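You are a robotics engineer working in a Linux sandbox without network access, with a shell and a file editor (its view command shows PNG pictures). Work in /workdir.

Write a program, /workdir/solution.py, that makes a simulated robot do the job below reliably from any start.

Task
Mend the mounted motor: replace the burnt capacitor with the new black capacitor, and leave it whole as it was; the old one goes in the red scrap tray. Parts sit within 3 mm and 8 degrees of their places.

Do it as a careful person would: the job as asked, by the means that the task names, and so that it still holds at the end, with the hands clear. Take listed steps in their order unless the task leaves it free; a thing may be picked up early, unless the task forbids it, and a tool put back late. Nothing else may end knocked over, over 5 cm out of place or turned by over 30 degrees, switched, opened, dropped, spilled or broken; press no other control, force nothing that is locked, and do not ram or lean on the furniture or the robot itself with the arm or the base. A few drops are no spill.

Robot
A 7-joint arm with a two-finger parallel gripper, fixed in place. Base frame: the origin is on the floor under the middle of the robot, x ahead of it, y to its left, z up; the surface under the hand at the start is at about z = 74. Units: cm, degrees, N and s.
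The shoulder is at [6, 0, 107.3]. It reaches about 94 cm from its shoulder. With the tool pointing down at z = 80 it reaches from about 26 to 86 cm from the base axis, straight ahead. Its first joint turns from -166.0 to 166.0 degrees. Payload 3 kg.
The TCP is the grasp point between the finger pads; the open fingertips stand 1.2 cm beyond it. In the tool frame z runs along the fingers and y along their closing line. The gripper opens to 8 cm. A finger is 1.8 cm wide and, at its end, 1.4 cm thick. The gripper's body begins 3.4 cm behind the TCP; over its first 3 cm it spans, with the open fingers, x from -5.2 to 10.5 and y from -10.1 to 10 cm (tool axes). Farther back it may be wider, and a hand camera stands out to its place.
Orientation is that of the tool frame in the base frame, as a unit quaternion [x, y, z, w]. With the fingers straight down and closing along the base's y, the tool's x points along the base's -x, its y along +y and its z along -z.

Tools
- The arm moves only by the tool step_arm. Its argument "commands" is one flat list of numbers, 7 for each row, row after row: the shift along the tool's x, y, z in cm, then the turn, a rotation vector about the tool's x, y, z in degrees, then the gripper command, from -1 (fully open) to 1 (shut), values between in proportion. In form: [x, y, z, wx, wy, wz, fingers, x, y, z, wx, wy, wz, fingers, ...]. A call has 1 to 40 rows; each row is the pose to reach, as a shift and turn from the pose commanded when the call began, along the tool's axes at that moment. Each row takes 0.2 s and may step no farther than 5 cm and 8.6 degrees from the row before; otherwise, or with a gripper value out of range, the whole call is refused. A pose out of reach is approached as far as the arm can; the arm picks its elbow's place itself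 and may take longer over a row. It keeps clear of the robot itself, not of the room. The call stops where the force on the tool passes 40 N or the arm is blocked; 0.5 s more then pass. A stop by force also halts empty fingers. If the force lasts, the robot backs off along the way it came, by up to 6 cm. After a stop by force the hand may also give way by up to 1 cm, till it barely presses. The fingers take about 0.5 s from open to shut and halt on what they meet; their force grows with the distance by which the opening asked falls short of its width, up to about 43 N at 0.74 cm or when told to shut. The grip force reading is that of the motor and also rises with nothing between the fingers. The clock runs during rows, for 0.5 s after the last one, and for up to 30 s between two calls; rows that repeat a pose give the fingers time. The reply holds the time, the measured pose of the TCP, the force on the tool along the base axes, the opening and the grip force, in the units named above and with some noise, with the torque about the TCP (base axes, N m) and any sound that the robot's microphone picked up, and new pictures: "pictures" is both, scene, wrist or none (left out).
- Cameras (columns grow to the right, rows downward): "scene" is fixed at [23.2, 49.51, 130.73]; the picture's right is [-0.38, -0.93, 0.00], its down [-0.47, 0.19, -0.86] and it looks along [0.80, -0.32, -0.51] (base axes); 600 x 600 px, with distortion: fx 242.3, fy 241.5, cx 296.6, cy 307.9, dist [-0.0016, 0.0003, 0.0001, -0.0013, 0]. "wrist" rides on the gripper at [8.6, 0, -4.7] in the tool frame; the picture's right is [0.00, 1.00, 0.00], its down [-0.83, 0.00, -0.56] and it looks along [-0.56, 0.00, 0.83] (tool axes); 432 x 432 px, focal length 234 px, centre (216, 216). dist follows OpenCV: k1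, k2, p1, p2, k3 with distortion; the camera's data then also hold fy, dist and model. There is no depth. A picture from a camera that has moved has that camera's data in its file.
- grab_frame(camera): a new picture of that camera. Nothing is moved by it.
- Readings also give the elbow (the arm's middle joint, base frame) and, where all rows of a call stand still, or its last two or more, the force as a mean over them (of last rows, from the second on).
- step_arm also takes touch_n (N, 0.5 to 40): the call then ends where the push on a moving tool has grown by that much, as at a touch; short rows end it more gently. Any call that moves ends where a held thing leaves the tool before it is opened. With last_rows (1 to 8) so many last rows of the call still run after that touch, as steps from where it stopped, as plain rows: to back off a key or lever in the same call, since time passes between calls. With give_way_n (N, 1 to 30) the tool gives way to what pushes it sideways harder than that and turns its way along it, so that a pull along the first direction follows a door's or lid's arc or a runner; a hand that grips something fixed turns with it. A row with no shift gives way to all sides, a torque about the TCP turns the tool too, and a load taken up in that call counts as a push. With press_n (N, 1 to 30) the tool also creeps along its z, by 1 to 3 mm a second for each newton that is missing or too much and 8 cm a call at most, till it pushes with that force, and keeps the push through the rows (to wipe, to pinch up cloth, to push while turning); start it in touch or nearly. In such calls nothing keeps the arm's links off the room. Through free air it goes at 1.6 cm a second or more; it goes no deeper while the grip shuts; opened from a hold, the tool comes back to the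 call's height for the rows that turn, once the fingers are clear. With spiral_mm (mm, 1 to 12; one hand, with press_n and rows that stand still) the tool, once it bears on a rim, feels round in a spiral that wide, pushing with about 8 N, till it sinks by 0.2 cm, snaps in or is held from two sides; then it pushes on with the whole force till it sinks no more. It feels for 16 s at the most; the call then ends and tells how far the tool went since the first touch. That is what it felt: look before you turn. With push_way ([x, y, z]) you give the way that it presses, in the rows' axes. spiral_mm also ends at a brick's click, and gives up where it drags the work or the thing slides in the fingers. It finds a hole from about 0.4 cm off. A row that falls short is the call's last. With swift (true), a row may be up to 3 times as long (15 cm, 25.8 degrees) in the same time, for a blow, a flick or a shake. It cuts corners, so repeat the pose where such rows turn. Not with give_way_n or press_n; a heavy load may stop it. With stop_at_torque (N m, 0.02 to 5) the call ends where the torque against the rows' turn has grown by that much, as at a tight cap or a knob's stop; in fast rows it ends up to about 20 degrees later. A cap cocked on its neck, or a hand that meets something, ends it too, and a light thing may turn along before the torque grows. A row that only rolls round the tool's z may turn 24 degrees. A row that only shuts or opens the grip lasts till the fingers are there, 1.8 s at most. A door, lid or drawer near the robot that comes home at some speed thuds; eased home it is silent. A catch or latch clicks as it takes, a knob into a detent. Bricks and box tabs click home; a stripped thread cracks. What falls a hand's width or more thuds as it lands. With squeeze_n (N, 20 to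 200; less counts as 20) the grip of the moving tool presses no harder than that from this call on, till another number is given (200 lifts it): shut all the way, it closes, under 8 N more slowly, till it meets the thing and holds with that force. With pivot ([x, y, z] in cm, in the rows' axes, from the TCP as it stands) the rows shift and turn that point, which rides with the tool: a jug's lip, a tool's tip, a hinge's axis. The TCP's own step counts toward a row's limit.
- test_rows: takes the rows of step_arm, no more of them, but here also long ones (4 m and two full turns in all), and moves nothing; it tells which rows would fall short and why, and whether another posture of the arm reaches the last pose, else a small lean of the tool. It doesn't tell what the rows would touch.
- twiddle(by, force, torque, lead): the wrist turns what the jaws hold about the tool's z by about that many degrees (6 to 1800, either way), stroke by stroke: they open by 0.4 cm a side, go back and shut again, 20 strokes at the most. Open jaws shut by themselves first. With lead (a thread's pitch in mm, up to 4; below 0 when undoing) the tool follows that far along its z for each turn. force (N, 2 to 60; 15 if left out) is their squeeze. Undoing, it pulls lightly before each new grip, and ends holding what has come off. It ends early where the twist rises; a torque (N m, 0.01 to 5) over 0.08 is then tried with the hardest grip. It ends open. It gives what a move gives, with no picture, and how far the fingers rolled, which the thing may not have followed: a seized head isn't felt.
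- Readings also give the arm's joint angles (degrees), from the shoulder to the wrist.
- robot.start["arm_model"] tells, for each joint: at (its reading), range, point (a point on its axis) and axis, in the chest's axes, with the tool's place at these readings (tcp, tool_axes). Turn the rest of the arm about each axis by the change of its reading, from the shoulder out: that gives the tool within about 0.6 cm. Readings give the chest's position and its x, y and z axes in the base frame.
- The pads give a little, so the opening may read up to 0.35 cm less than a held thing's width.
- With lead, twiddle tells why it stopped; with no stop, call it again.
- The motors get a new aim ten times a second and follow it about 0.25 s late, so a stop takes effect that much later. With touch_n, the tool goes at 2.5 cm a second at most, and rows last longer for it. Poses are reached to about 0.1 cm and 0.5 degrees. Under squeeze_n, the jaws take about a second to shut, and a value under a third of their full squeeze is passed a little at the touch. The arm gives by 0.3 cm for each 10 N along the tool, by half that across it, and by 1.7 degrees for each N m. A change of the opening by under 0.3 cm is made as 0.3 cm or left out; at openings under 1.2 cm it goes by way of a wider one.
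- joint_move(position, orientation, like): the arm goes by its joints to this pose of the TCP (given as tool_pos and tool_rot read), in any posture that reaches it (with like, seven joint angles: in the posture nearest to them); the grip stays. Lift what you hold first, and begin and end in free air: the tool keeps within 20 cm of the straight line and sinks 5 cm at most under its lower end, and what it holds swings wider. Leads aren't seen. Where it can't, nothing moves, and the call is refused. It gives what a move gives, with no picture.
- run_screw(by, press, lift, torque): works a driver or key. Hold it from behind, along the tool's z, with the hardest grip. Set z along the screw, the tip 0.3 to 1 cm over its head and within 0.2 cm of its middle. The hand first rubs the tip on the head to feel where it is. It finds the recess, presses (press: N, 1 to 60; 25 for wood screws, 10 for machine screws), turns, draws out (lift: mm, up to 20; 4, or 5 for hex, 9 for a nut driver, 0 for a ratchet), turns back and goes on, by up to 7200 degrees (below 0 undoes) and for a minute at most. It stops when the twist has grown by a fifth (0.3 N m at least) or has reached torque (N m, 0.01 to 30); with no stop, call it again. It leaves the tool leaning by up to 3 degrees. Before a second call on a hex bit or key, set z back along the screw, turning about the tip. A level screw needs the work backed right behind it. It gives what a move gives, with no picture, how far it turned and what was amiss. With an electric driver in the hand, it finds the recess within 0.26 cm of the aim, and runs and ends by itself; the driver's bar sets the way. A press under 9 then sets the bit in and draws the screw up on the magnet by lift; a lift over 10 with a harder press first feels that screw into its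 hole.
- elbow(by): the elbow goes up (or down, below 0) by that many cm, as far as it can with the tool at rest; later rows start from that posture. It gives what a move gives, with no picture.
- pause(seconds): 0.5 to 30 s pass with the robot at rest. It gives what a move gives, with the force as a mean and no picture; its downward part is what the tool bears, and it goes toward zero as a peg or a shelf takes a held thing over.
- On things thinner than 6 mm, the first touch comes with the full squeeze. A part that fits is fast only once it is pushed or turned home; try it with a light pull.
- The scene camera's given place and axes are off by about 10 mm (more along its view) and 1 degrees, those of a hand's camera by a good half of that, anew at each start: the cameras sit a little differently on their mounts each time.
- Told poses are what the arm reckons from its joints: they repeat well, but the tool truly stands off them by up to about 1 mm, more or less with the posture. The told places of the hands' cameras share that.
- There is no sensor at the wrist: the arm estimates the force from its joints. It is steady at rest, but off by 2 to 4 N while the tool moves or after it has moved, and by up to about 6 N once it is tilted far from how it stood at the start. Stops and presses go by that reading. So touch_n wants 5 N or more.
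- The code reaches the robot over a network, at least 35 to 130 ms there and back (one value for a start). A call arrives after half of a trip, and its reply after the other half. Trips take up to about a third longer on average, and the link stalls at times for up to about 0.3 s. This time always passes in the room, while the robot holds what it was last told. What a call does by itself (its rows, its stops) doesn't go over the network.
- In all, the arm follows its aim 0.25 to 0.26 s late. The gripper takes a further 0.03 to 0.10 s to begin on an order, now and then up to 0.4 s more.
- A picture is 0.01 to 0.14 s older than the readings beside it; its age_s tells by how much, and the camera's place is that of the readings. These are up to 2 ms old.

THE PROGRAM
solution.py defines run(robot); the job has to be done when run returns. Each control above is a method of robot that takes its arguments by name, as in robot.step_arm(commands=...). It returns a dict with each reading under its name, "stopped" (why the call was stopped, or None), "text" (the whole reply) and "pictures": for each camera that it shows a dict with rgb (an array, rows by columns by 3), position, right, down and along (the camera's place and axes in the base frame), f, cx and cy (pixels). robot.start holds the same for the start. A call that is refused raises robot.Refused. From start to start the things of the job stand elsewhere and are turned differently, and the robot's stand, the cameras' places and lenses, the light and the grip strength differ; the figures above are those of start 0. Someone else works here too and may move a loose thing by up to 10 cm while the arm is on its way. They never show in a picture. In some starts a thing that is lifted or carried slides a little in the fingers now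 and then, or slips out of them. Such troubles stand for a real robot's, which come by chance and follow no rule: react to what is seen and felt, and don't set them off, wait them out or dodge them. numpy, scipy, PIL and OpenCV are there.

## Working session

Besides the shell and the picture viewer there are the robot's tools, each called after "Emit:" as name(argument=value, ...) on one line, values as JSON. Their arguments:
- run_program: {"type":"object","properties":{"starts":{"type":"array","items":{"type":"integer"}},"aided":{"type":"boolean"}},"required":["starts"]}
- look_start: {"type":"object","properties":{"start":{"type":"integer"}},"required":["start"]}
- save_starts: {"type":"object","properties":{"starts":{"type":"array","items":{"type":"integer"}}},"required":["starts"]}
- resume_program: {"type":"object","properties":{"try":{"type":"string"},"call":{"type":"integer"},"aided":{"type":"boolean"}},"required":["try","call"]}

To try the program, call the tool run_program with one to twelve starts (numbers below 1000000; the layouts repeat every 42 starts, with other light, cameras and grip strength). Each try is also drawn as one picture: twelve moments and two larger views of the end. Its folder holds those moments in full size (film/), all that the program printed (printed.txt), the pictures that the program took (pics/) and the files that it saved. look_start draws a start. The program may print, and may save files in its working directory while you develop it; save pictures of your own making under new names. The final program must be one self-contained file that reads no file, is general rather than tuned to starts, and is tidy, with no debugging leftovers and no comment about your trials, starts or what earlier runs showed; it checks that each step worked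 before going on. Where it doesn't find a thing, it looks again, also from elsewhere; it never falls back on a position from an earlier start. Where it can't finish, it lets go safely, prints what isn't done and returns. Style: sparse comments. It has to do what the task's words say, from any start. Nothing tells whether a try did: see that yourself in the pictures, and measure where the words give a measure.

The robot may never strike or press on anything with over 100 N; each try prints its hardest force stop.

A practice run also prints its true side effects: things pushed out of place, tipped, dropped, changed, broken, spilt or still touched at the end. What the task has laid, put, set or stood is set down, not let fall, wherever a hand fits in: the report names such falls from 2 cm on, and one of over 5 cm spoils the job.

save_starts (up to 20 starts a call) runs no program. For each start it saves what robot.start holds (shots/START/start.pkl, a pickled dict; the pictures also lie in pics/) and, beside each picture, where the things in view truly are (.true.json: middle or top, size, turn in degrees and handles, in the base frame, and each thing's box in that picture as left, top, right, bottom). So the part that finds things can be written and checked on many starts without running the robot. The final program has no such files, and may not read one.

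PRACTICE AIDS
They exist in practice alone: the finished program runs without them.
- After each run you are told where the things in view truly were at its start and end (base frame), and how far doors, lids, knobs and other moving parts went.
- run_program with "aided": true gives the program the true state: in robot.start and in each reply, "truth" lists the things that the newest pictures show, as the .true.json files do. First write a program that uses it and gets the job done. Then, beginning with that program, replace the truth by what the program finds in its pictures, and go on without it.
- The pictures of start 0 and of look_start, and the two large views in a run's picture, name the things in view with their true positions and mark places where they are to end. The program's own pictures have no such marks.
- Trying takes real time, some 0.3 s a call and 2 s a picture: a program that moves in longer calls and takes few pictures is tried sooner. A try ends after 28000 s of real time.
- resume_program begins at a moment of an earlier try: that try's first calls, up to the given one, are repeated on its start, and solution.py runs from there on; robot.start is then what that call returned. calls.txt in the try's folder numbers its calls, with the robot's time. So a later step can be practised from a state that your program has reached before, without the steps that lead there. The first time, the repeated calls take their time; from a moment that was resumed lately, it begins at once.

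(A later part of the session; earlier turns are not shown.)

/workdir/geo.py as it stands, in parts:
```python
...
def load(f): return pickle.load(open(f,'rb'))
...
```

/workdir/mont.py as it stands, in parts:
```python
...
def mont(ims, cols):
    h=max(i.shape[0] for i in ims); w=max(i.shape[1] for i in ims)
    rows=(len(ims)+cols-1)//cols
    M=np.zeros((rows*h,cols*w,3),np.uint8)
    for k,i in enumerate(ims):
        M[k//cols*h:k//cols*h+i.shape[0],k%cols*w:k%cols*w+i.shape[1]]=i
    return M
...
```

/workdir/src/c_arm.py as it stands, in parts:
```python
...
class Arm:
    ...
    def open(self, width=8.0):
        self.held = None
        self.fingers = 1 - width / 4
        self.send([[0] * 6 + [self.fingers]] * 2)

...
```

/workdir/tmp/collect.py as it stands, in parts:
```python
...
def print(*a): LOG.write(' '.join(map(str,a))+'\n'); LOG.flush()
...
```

```bash
cd /workdir && cat tmp/collect.py && cat geo.py mont.py up.py
```

```text
import pickle
for f in ('a_geom','c_arm'): exec(open(f'/workdir/src/{f}.py').read())
def looking(B,x,y,z,dist,yaw=0,pitch=0):
    T=B@hand(x,y,z,yaw,pitch)
    return T@pose(*(-LENS-SIGHT*dist))
LOG=open('log.txt','w')
def print(*a): LOG.write(' '.join(map(str,a))+'\n'); LOG.flush()
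def run(robot):
    a=Arm(robot); log=[]; TR={}
    def upd(o):
        for t in o.get('truth',[]): TR[t['name']]=t
    upd(robot.start)
    def snap(name):
        o=robot.grab_frame(camera='wrist'); upd(o)
        log.append(dict(name=name,pic=o['pictures']['wrist'],tool=a.pose.copy(),w=a.width,truth=dict(TR)))
    def st(n): print(n,a.reply['tool_pos'],a.reply['ft_force'],a.width,a.reply['joint angles'],(a.reply['stopped'] or '')[:40],a.reply.get('heard'))
    c=TR['grey capacitor cover']; B=pose(c['centre'][0]+.05,c['centre'][1],74,c['yaw']+90)
    def capT():
        t=TR['new black capacitor']; T=pose(*t['centre'],t['yaw']+90); return T@pose(-.45)
    try:
        for n,v in dict(A=(0,-4,0,30,0,0),B=(2,-6,0,24,55,0),C=(0,0,0,24,-55,0),D=(-2,-6,0,20,0,25)).items():
            a.move(looking(B,*v)); snap('survey'+n)
        def attempt(f):
            for k in range(3):
                try: return f()
                except Setback as e: print('SETBACK',f.__name__,e); st('at'); print(a.reply['text'].split('chest axes')[1][50:]); snap('setback'); a.open(); a.move(raised(a.pose,9)); snap('setback2'); print({k:(t.get('centre'),t.get('yaw'),t.get('tilt')) for k,t in TR.items() if 'capac' in k})
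            raise Setback('gave up')
        def stage():
            for k in range(3):
                C=capT(); q=inv(B)@C
                near=abs(q[1,3])<11 and -9<q[0,3]
                best=None
                for flip in (0,180):
                    for p in (0,15,30,45,-15,-25):
                        G=C@hand(0,0,.55,flip,p); y=wrist_angles(G)[0]-bearing(G)
                        if not -105<y<195: continue
                        P=np.vstack([shell([-5.2,-10,-10],[5.2,10,-4.5],1.5),shell([-1,2.7,-3],[1,4.6,1.2],.6),shell([-1,-4.6,-3],[1,-2.7,1.2],.6),shell([7.5,-1.5,-7],[10.5,1.5,-4],1)])
                        d=min(box_distance(apply(G,P),*b).min() for b in (box(B,[6,-3,0],[12,3,6]),box(B,[8,-1,0],[10,1,9.5]),box(B,[-2,-2.8,0],[2,2.8,5.5])))
                        s=min(d,.8)*100-abs(p)*.3-abs(y)*.05
                        if best is None or s>best[0]: best=(s,G,p,flip,d)
                G=best[1]
                if k==0: a.move(pose(z=max(0,88-a.pose[2,3]))@a.pose,raised(G,13)); snap('caphigh'); a.open(5.6); a.move(raised(G,7))
                else: a.move(raised(G,6))
                snap('caphover')
                if gap(capT(),C)[0]<.2: break
            print('grasp',best[2:],np.round(q[:2,3],1))
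            a.move(raised(G,2.5),step=2); a.feel(G); st('down'); snap('capat'); a.shut(3.8); H=inv(a.pose)@C
            a.move(raised(a.pose,9 if near else 3),step=2); snap('capheld')
            P=B@pose(-17.5,-17,1,180)@inv(H)
            a.move(raised(P,9 if near else 3),raised(P,.7),step=3); a.feel(raised(P,-.6),6,.2); st('laid'); a.open(6); a.move(raised(a.pose,6)); snap('laid')
        def stand():
            if gap(capT(),B@pose(-17.5,-17,1,180))[0]>2: stage()
            G=capT()@hand(-.6,0,.62,180,52)
            a.move(raised(G,6)); snap('tilthover'); G=capT()@hand(-.6,0,.62,180,52)
            a.move(raised(G,1.5),step=2); a.feel(G); a.settle(G); snap('tiltat'); a.shut(3.8)
            a.move(raised(a.pose,4),step=2); snap('tiltheld')
            P=B@hand(-3.62,-12.5,3.2,0,-38)
            a.move(raised(P,2.5),step=2.5); snap('blockhover'); a.move(raised(P,1.4)); a.settle(raised(P,1.4)); st('hover'); snap('blockhover2')
            a.feel(raised(P,-.5),6,.15); st('in'); a.open(6); a.move(raised(a.pose,5),B@hand(-3,-12.5,10)); a.read(robot.elbow(by=25)); st('elbow'); snap('blockdone')
        attempt(stand)
        t=TR['scrap tray']; Tr=pose(*t['top'],t['yaw']); q=inv(B)@Tr
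        park=B@pose(-11,-2 if norm(q[:2,3]-[-11,-2])>13 else -12,0)
        def uncover():
            a.open(); a.move(B@hand(0,0,10)); snap('coverhover'); a.move(B@hand(0,0,4.1),step=1.5); a.shut(5.6); snap('covergrip')
            a.move(B@hand(0,0,5.6),step=.3); a.move(B@hand(0,0,9),step=1.5); snap('coverheld')
            a.move(park@hand(0,0,9),park@hand(0,0,4),step=2.5); a.feel(park@hand(0,0,2.8),6,.2); st('parked'); a.open(); a.move(park@hand(0,0,10)); snap('parked')
        attempt(uncover)
        def scrap():
            a.open(6.5); a.move(B@hand(0,0,10)); snap('oldhover'); a.move(B@hand(0,0,3.9),step=1.5); a.shut(3.8); snap('oldgrip')
            a.move(B@hand(0,0,5.4),step=.3); a.move(B@hand(0,0,8),step=1.5); snap('oldheld')
            t=TR['scrap tray']; y=t['yaw']+90; y-=90*round((y-bearing(pose(*t['top']))+10)/90); Tr=pose(*t['top'],y)
            h=13 if q[0,3]>5 and q[1,3]<0 else 7.2
            a.move(B@hand(0,0,h+.4),Tr@hand(0,0,h),step=2.5); snap('trayhover'); a.move(Tr@hand(0,0,3.8,0,-28),step=1.5); a.feel(Tr@hand(0,0,2,0,-28),6,.2); st('tray'); a.open(5); a.move(raised(a.pose,10)); snap('traydone')
        attempt(scrap)
        def plug():
            if TR['new black capacitor']['tilt']>20: stand()
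            a.open(6.5); a.move(B@hand(0,0,12),B@hand(0,0,7.5)); snap('sockempty'); a.move(B@hand(-3,-12.5,9)); snap('newhover')
            c=TR['new black capacitor']['centre']; G=pose(c[0],c[1],77.1,angles(B)[0])@DOWN
            a.move(G,step=1.5); a.settle(G); a.shut(3.8); snap('newgrip'); a.move(raised(G,3.4),step=1.5); snap('newheld')
            a.move(B@hand(0,0,6.5),step=2.5); snap('sockhover'); a.move(B@hand(0,0,5.2),step=1); a.settle(B@hand(0,0,5.2)); snap('sockhover2')
            a.send([[0]*6+[1]]*3,press_n=28,spiral_mm=3); st('plugged'); snap('plugged')
            a.send([[0,0,-.2,0,0,0,1]]*3); st('pull'); a.send([[0,0,.2,0,0,0,1]]*2)
            a.open(6.5); a.move(B@hand(0,0,10)); snap('newdone')
            a.move(looking(B,0,0,4,16,120)); snap('behind'); a.move(B@hand(0,0,12))
        attempt(plug)
        def cover():
            a.open(); a.move(park@hand(0,0,10))
            for k in range(2):
                snap('parkhover'); t=TR['grey capacitor cover']; G=pose(*t['centre'],t['yaw']+90)@hand(0,0,.95); a.move(raised(G,5))
            a.move(G,step=1.5); a.settle(G); a.shut(5.6); a.move(raised(G,5.7),step=1.5); snap('coverheld2')
            a.move(B@hand(0,0,9),step=2.5); snap('coverover'); a.move(B@hand(0,0,5.9),step=1); a.settle(B@hand(0,0,5.9)); snap('coverover2')
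            a.send([[0]*6+[1]]*3,press_n=28,spiral_mm=3); st('covered'); snap('covered'); a.open(); a.move(B@hand(0,0,12)); snap('done')
        attempt(cover)
    except Setback as e: print('FAILED',e)
    pickle.dump(dict(B=B,log=log),open('log.pkl','wb'))
import numpy as np, cv2, pickle, glob
from scipy.spatial.transform import Rotation as Rot
from scipy.optimize import least_squares
def load(f): return pickle.load(open(f,'rb'))
def cam(pic,c):
    A=np.array([pic['right'],pic['down'],pic['along']]).T
    U,_,Vt=np.linalg.svd(A); A=U@Vt
    return pic['position']+A@c[:3], A@Rot.from_rotvec(c[3:6],degrees=True).as_matrix()
def proj(pic,c,P):
    o,A=cam(pic,c); q=(np.asarray(P,float)-o)@A
    f=pic['f']*(1+(c[6] if len(c)>6 else 0))
    return q[...,:2]/q[...,2:]*f+[pic['cx']-.5,pic['cy']-.5]
def blob(img,uv,r):
    g=img.astype(float).sum(2)
    u,v=uv
    for it in range(3):
        x0,y0=int(round(u))-r,int(round(v))-r
        if x0<0 or y0<0 or x0+2*r>431 or y0+2*r>431: return None
        w=g[y0:y0+2*r+1,x0:x0+2*r+1]
        hi=np.percentile(w,60); lo=w.min()
        if lo>0.7*hi: return None
        m=np.clip((hi*0.85-w)/(hi*0.85-(lo+0.35*(hi-lo))),0,1)
        n,l=cv2.connectedComponents((m>0).astype(np.uint8)); k=l.flat[np.argmin(w)]
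        m=m*(l==k)
        yy,xx=np.mgrid[:2*r+1,:2*r+1]
        u,v=x0+(m*xx).sum()/m.sum(),y0+(m*yy).sum()/m.sum()
    return np.array([u,v]),m.sum()
if __name__=='__main__':
    fs=sorted(glob.glob('runs/00[457]*/*.pkl')); V={f.split('/')[-1][:-4]:load(f) for f in fs}
    P=np.array([[57,21.0,75.2],[57,22.7,75.2],[60.7,33.2,75.9],[60.7,34.8,75.9]])
    for n,v in V.items(): print(n,np.round(proj(v['pic'],np.zeros(6),P)).astype(int).tolist(), v['pic'].get('age_s'))
import pickle, numpy as np, cv2, sys, json
def mont(ims, cols):
    h=max(i.shape[0] for i in ims); w=max(i.shape[1] for i in ims)
    rows=(len(ims)+cols-1)//cols
    M=np.zeros((rows*h,cols*w,3),np.uint8)
    for k,i in enumerate(ims):
        M[k//cols*h:k//cols*h+i.shape[0],k%cols*w:k%cols*w+i.shape[1]]=i
    return M
if __name__=='__main__':
    ims=[]
    for s in range(20):
        d=pickle.load(open(f'shots/{s}/start.pkl','rb'))
        im=d['pictures']['wrist']['rgb'][...,::-1].copy()
        cv2.putText(im,str(s),(5,20),0,0.7,(0,255,0),2)
        ims.append(im)
        T={}
        for c in ('scene','wrist'):
            for t in json.load(open(f'shots/{s}/pics/000_{c}.true.json'))['things']:
                if 'plug' in t['name'] or 'lead' in t['name']: continue
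                T[t['name']]=t
        print(s,d['tool_pos'],d['pictures']['scene']['position'])
        for n,t in T.items(): print('    ',n,t.get('centre',t.get('top')),t.get('size'),t.get('yaw'),t.get('tilt'))
    cv2.imwrite('tmp/m1.png',mont(ims[:12],4))
    cv2.imwrite('tmp/m2.png',mont(ims[12:],4))
import sys,cv2
from mont import mont
sc=float(sys.argv[1]); cols=int(sys.argv[2])
ims=[cv2.resize(cv2.imread(f),None,fx=sc,fy=sc,interpolation=cv2.INTER_CUBIC) for f in sys.argv[3:]]
cv2.imwrite('/workdir/tmp/v.png',mont(ims,cols))
```

```bash
cd /workdir && cat > tmp/showlog.py <<'E'
import sys,pickle,cv2,numpy as np
sys.path.insert(0,'/workdir')
from mont import mont
d=pickle.load(open(sys.argv[1]+'/log.pkl','rb'))
names=sys.argv[3:]
ims=[]
for i,e in enumerate(d['log']):
    if names and e['name'] not in names: continue
    im=e['pic']['rgb'][...,::-1].copy(); cv2.putText(im,f"{i} {e['name']}",(5,16),0,.55,(0,255,0),1); ims.append(im)
cv2.imwrite('/workdir/tmp/v.png',mont(ims,int(sys.argv[2])))
E
python tmp/showlog.py runs/013_start19 4 surveyA surveyB surveyC surveyD caphover capheld tilthover tiltheld blockhover2 blockdone coverhover coverheld
```

```text
(no output)
```

View /workdir/tmp/v.png

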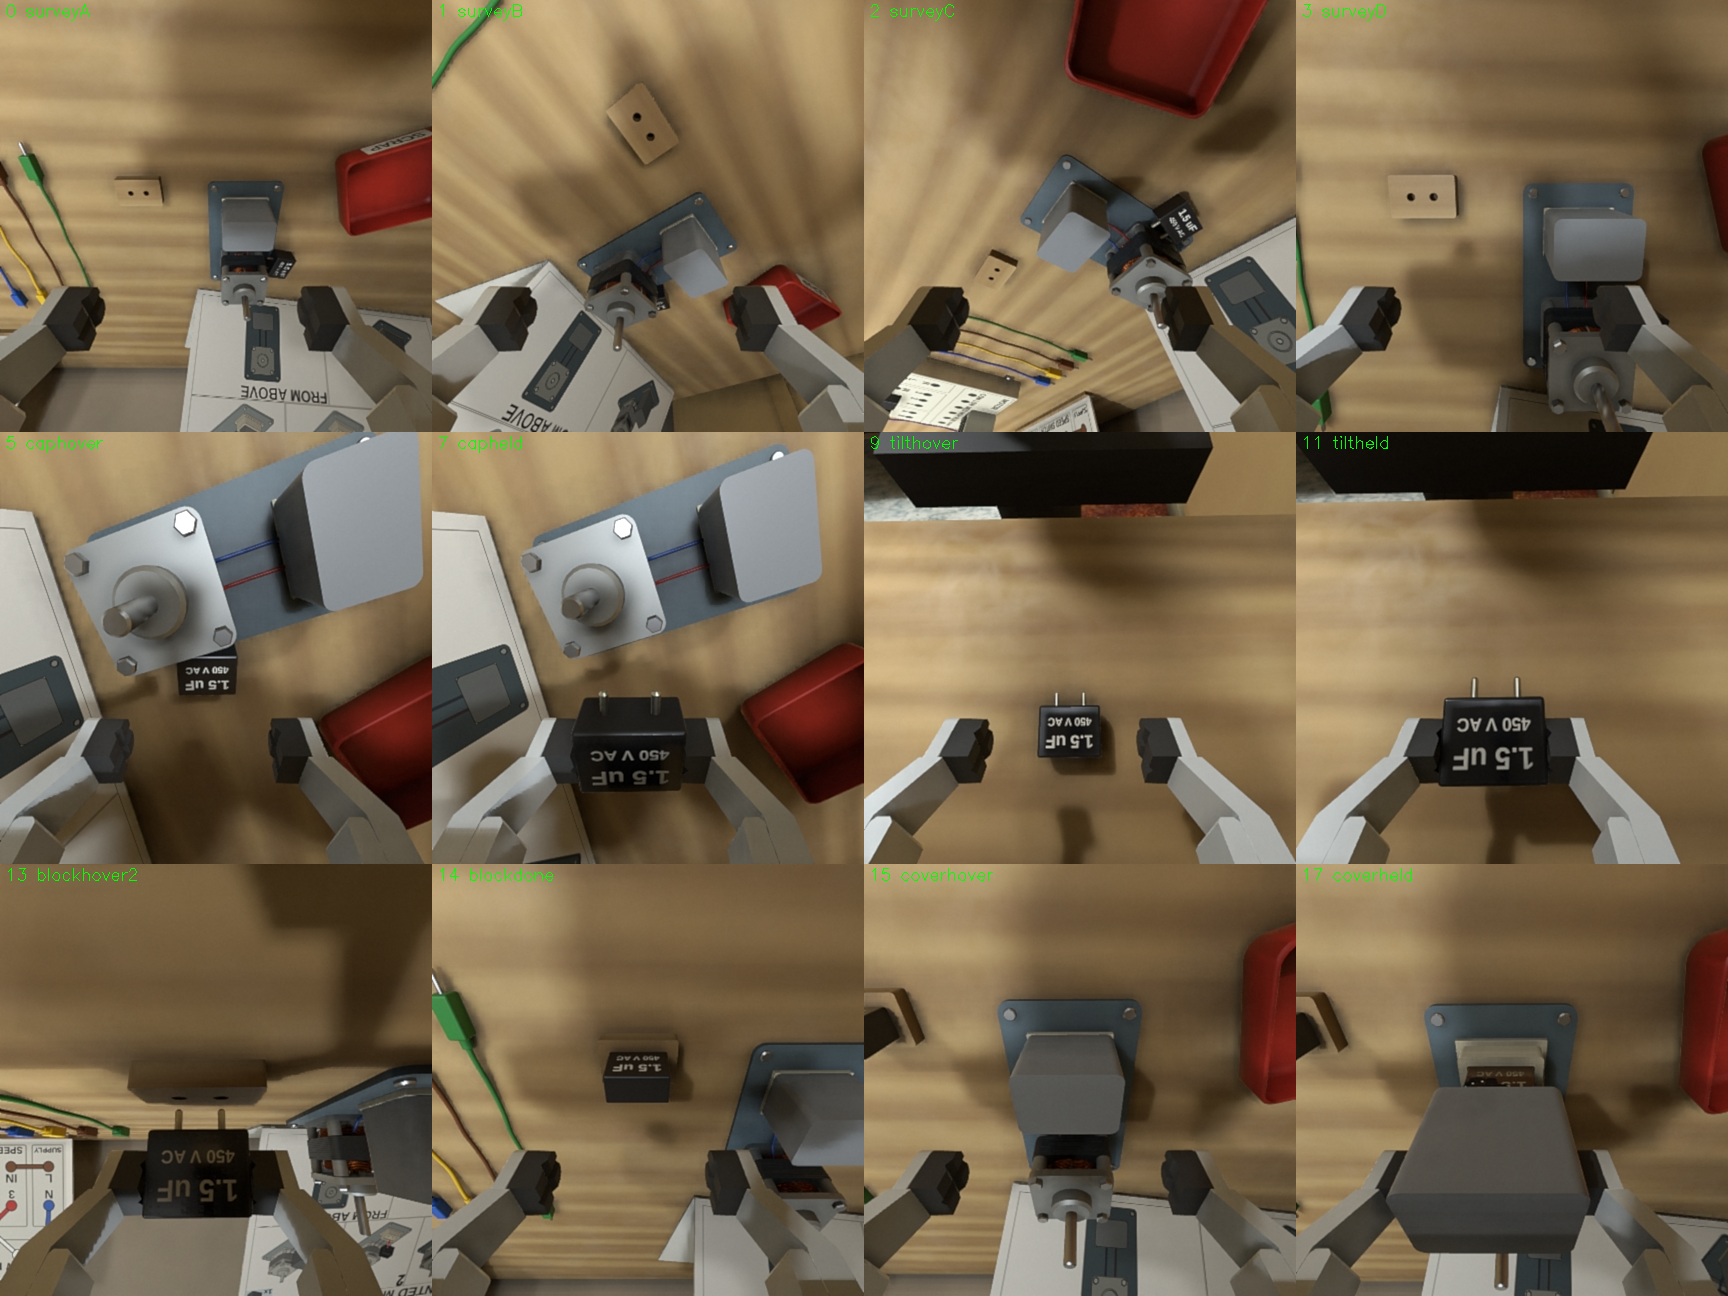

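```bash
cd /workdir && python tmp/showlog.py runs/013_start19 4 parked oldhover oldgrip oldheld traydone sockempty newhover newheld sockhover sockhover2 newdone behind parkhover coverover2 done; cat runs/013_start19/log.txt
```

```text
grasp (15, 180, np.float64(-0.07688362171694507)) [8.5 5.4]
down [69.28, 29.45, 75.86] [-1.7, 0.1, -0.7] 5.61 [25.3, 57.1, 2.6, 75.4, -14.6, 58.8, -36.4]  None
laid [43.4, 6.96, 75.77] [-2.8, 0.9, 1.1] 3.75 [17.1, 20.8, -5.6, 147.6, 10.9, 26.3, 1.0] stopped in row 5: the force on the tool  None
hover [57.08, 11.51, 78.59] [1.2, 1.2, 0.4] 3.81 [90.8, 65.2, -60.5, 132.5, 137.7, 28.2, -73.3]  None
in [57.14, 11.48, 77.23] [1.3, 1.8, 1.5] 3.81 [90.2, 67.4, -59.2, 131.3, 139.8, 28.3, -73.8] stopped in row 13: the force on the tool None
elbow [57.7, 11.45, 84.02] [-0.3, 0.3, -0.6] 6.0 [38.2, 21.6, -24.3, 131.1, 17.9, 30.1, -0.4]  None
parked [49.77, 21.97, 77.35] [-1.0, 1.3, 2.3] 5.61 [45.9, 26.7, -15.8, 136.8, 21.7, 18.6, 11.1] stopped in row 6: the force on the tool  None
tray [56.59, 40.1, 77.05] [-0.8, 1.1, 1.0] 3.81 [59.2, 44.2, -17.8, 118.8, 11.3, -6.5, 18.1] stopped in row 9: the force on the tool  None
plugged [60.68, 23.98, 77.91] [0.6, -0.8, 1.9] 3.81 [43.6, 37.4, -18.8, 115.6, 22.4, 29.1, 9.0] stopped in row 3: it sank and bears agai snap
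pull [60.68, 23.98, 77.91] [1.5, 0.5, -3.4] 3.81 [43.6, 37.4, -18.8, 115.6, 22.3, 29.2, 9.0]  None
covered [60.61, 23.98, 78.09] [0.5, -0.1, 0.3] 5.61 [41.7, 36.9, -17.2, 115.4, 20.4, 30.0, 10.1] stopped in row 3: it sank and bears agai snap
```

View /workdir/tmp/v.png

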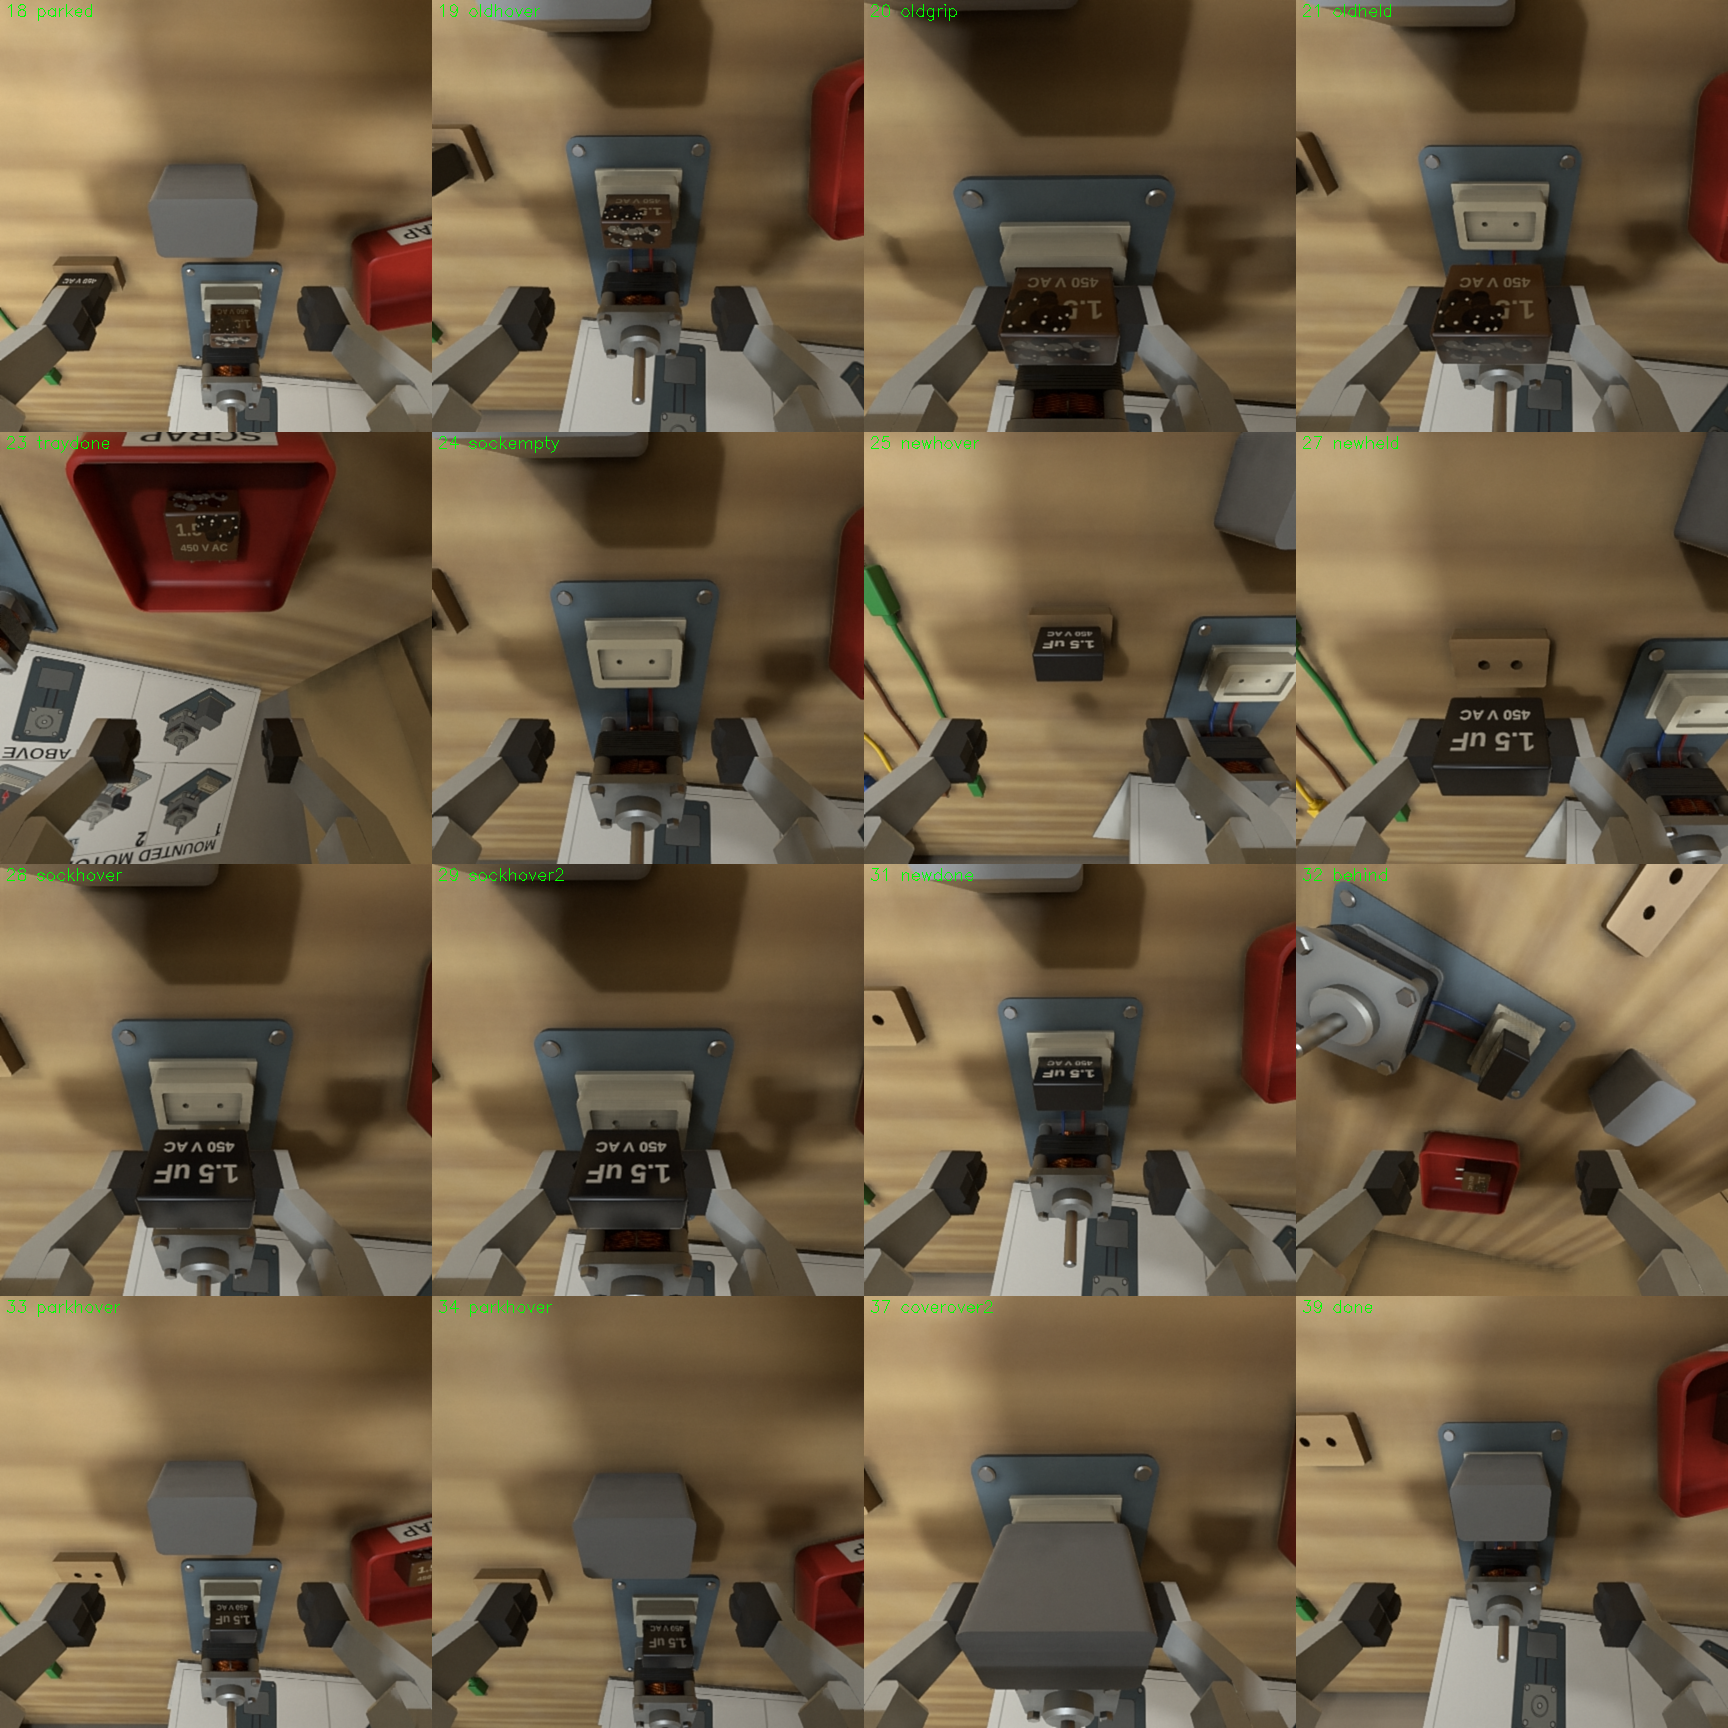

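```bash
cd /workdir && cat > tmp/t3.py <<'E'
import pickle,numpy as np,cv2,sys,glob
sys.path.insert(0,'.')
from mont import mont
ims=[]
for s in range(32):
    d=pickle.load(open(f'shots/{s}/start.pkl','rb')); p=d['pictures']['wrist']
    x=p['rgb'].reshape(-1,3).astype(float); L=np.log(x+4); u=L[:,0]-L[:,2]; v=L[:,1]-(L[:,0]+L[:,2])/2
    m=(u>.35)&(u<1.3)&(v>-.05)&(v<.3)&(x[:,0]>50)
    print(s,p['f'],p['cx'],p['cy'],p.get('dist'),np.round(d['tool_pos']),round(m.mean(),2),np.round([np.median(u[m]),np.median(v[m])],2),np.median(x[m],0))
    im=cv2.resize(p['rgb'][...,::-1],(216,216),interpolation=cv2.INTER_AREA); cv2.putText(im,str(s),(3,14),0,.5,(0,255,0),1); ims.append(im)
print(p.keys())
cv2.imwrite('tmp/v.png',mont(ims,8))
for r in ['013_start19','013_start17']:
    d=pickle.load(open(f'runs/{r}/log.pkl','rb'))
    for e in d['log'][:14]:
        x=e['pic']['rgb'].reshape(-1,3).astype(float); L=np.log(x+4); u=L[:,0]-L[:,2]; v=L[:,1]-(L[:,0]+L[:,2])/2
        m=(u>.35)&(u<1.3)&(v>-.05)&(v<.3)&(x[:,0]>50)
        print(e['name'],round(m.mean(),2),np.round([np.median(u[m]),np.median(v[m])],2),np.median(x[m],0),round(x.mean()))
E
python tmp/t3.py
```

```text
0 233.9 216.0 216.0 None [ 46.  18. 104.] 0.71 [0.62 0.08] [143. 112.  77.]
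1 233.9 216.0 216.0 None [ 42.  25. 104.] 0.65 [0.45 0.1 ] [165. 145. 102.]
2 233.9 216.0 216.0 None [ 35.  32. 110.] 0.71 [0.6  0.08] [121.  95.  63.]
3 233.9 216.0 216.0 None [ 44.  27. 108.] 0.72 [0.69 0.08] [156. 118.  77.]
4 233.9 216.0 216.0 None [ 51. -15. 107.] 0.7 [0.65 0.1 ] [150. 119.  77.]
5 233.9 216.0 216.0 None [ 38.   1. 108.] 0.61 [0.56 0.09] [158. 130.  87.]
6 233.9 216.0 216.0 None [ 42.  -5. 109.] 0.57 [0.6  0.07] [164. 128.  87.]
7 233.9 216.0 216.0 None [ 50.  -8. 111.] 0.64 [0.62 0.09] [156. 124.  82.]
8 233.9 216.0 216.0 None [ 19.  45. 112.] 0.61 [0.68 0.1 ] [132. 104.  65.]
9 233.9 216.0 216.0 None [ 21.  41. 112.] 0.65 [0.71 0.11] [180. 142.  89.]
10 233.9 216.0 216.0 None [ 42.  -7. 112.] 0.6 [0.46 0.1 ] [139. 121.  86.]
11 233.9 216.0 216.0 None [ 48.  27. 110.] 0.6 [0.59 0.08] [138. 109.  72.]
12 233.9 216.0 216.0 None [ 19.  45. 107.] 0.67 [0.74 0.08] [181. 133.  85.]
13 233.9 216.0 216.0 None [ 15.  42. 108.] 0.58 [0.71 0.09] [155. 118.  74.]
14 233.9 216.0 216.0 None [ 49.  16. 103.] 0.75 [0.74 0.07] [165. 121.  79.]
15 233.9 216.0 216.0 None [ 21.  50. 112.] 0.61 [0.67 0.07] [135. 103.  67.]
16 233.9 216.0 216.0 None [ 37.  -7. 109.] 0.57 [0.58 0.09] [186. 150. 101.]
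17 233.9 216.0 216.0 None [ 29. -39. 112.] 0.57 [0.59 0.09] [167. 135.  91.]
18 233.9 216.0 216.0 None [ 43.  23. 109.] 0.66 [0.6  0.08] [175. 140.  93.]
19 233.9 216.0 216.0 None [ 42.  24. 108.] 0.69 [0.52 0.09] [122. 100.  69.]
20 233.9 216.0 216.0 None [ 48.   8. 109.] 0.63 [0.67 0.09] [166. 129.  84.]
21 233.9 216.0 216.0 None [ 48.   4. 108.] 0.62 [0.51 0.08] [162. 135.  95.]
22 233.9 216.0 216.0 None [  3.  38. 103.] 0.58 [0.57 0.09] [157. 127.  85.]
23 233.9 216.0 216.0 None [ 42.   1. 103.] 0.68 [0.6  0.08] [152. 121.  81.]
24 233.9 216.0 216.0 None [ 31.  47. 109.] 0.65 [0.69 0.09] [132. 100.  63.]
25 233.9 216.0 216.0 None [ 42.  20. 107.] 0.69 [0.59 0.08] [153. 122.  82.]
26 233.9 216.0 216.0 None [ 43. -13. 113.] 0.6 [0.51 0.09] [200. 169. 119.]
27 233.9 216.0 216.0 None [ 23.  42. 109.] 0.58 [0.61 0.11] [134. 108.  69.]
28 233.9 216.0 216.0 None [ 45. -17. 111.] 0.56 [0.57 0.09] [161. 131.  89.]
29 233.9 216.0 216.0 None [ 45.   4. 105.] 0.66 [0.6  0.08] [160. 126.  84.]
30 233.9 216.0 216.0 None [ 39.  13. 112.] 0.61 [0.61 0.08] [151. 118.  83.]
31 233.9 216.0 216.0 None [ 45. -12. 104.] 0.64 [0.52 0.09] [145. 121.  85.]
dict_keys(['position', 'right', 'down', 'along', 'f', 'cx', 'cy', 'age_s', 'rgb'])
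surveyA 0.67 [0.52 0.08] [131. 107.  74.] 105
surveyB 0.71 [0.54 0.09] [139. 114.  79.] 111
surveyC 0.63 [0.5  0.08] [144. 120.  85.] 100
surveyD 0.78 [0.53 0.08] [124. 101.  70.] 94
caphigh 0.51 [0.51 0.08] [123. 101.  71.] 99
caphover 0.4 [0.51 0.09] [110.  91.  63.] 100
capat 0.09 [0.52 0.08] [93. 77. 55.] 68
capheld 0.4 [0.5  0.08] [135. 113.  81.] 103
laid 0.88 [0.55 0.09] [133. 108.  74.] 105
tilthover 0.73 [0.56 0.08] [139. 114.  77.] 102
tiltat 0.79 [0.55 0.08] [128. 104.  71.] 93
tiltheld 0.72 [0.56 0.08] [132. 107.  73.] 94
blockhover 0.61 [0.6  0.09] [101.  82.  54.] 81
blockhover2 0.64 [0.6  0.09] [106.  86.  57.] 83
surveyA 0.66 [0.6  0.08] [144. 114.  77.] 119
surveyB 0.65 [0.6  0.09] [146. 116.  78.] 118
surveyC 0.59 [0.57 0.08] [143. 115.  79.] 101
surveyD 0.69 [0.58 0.08] [151. 121.  82.] 111
caphigh 0.65 [0.59 0.08] [148. 117.  78.] 124
caphover 0.73 [0.61 0.08] [146. 115.  77.] 119
capat 0.82 [0.64 0.08] [126.  98.  64.] 91
capheld 0.78 [0.63 0.08] [134. 105.  69.] 101
laid 0.81 [0.62 0.08] [153. 120.  79.] 117
tilthover 0.74 [0.59 0.08] [158. 128.  87.] 109
tiltat 0.79 [0.57 0.08] [168. 136.  94.] 115
tiltheld 0.75 [0.59 0.08] [158. 127.  87.] 106
blockhover 0.64 [0.68 0.1 ] [91. 70. 45.] 91
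blockhover2 0.66 [0.76 0.11] [87. 65. 38.] 87
```

View /workdir/tmp/v.png

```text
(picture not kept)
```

```bash
cd /workdir && cat > tmp/t4.py <<'E'
import pickle,numpy as np,cv2,sys,glob
sys.path.insert(0,'.')
from mont import mont
def feat(rgb):
    L=np.log(cv2.GaussianBlur(rgb.astype(np.float32),(0,0),.7)+4)
    F=np.dstack([L.mean(2),L[...,0]-L[...,2],L[...,1]-(L[...,0]+L[...,2])/2])
    m=(F[...,1]>.3)&(F[...,1]<1.1)&(F[...,2]>0.02)&(F[...,2]<.2)&(F[...,0]>3.9)
    return F-np.median(F[m],0)
ims=[]
for r,ns in (('013_start19',['surveyC','caphover','oldhover']),('013_start10',['surveyB']),('013_start14',['surveyA','traydone']),('013_start17',['sockhover2','coverover2'])):
    d=pickle.load(open(f'runs/{r}/log.pkl','rb'))
    for n in ns:
        e=[e for e in d['log'] if e['name']==n][0]
        F=feat(e['pic']['rgb'])
        c=lambda x:cv2.applyColorMap(np.clip(x*255,0,255).astype(np.uint8),cv2.COLORMAP_TURBO)
        ims+=[e['pic']['rgb'][...,::-1],c((F[...,0]+2.5)/3.5),c((F[...,1]+1.2)/1.8),c((F[...,2]+.4)/.6)]
cv2.imwrite('tmp/v.png',mont(ims[:16],4)); cv2.imwrite('tmp/v2.png',mont(ims[16:],4))
E
python tmp/t4.py
```

```text
(no output)
```

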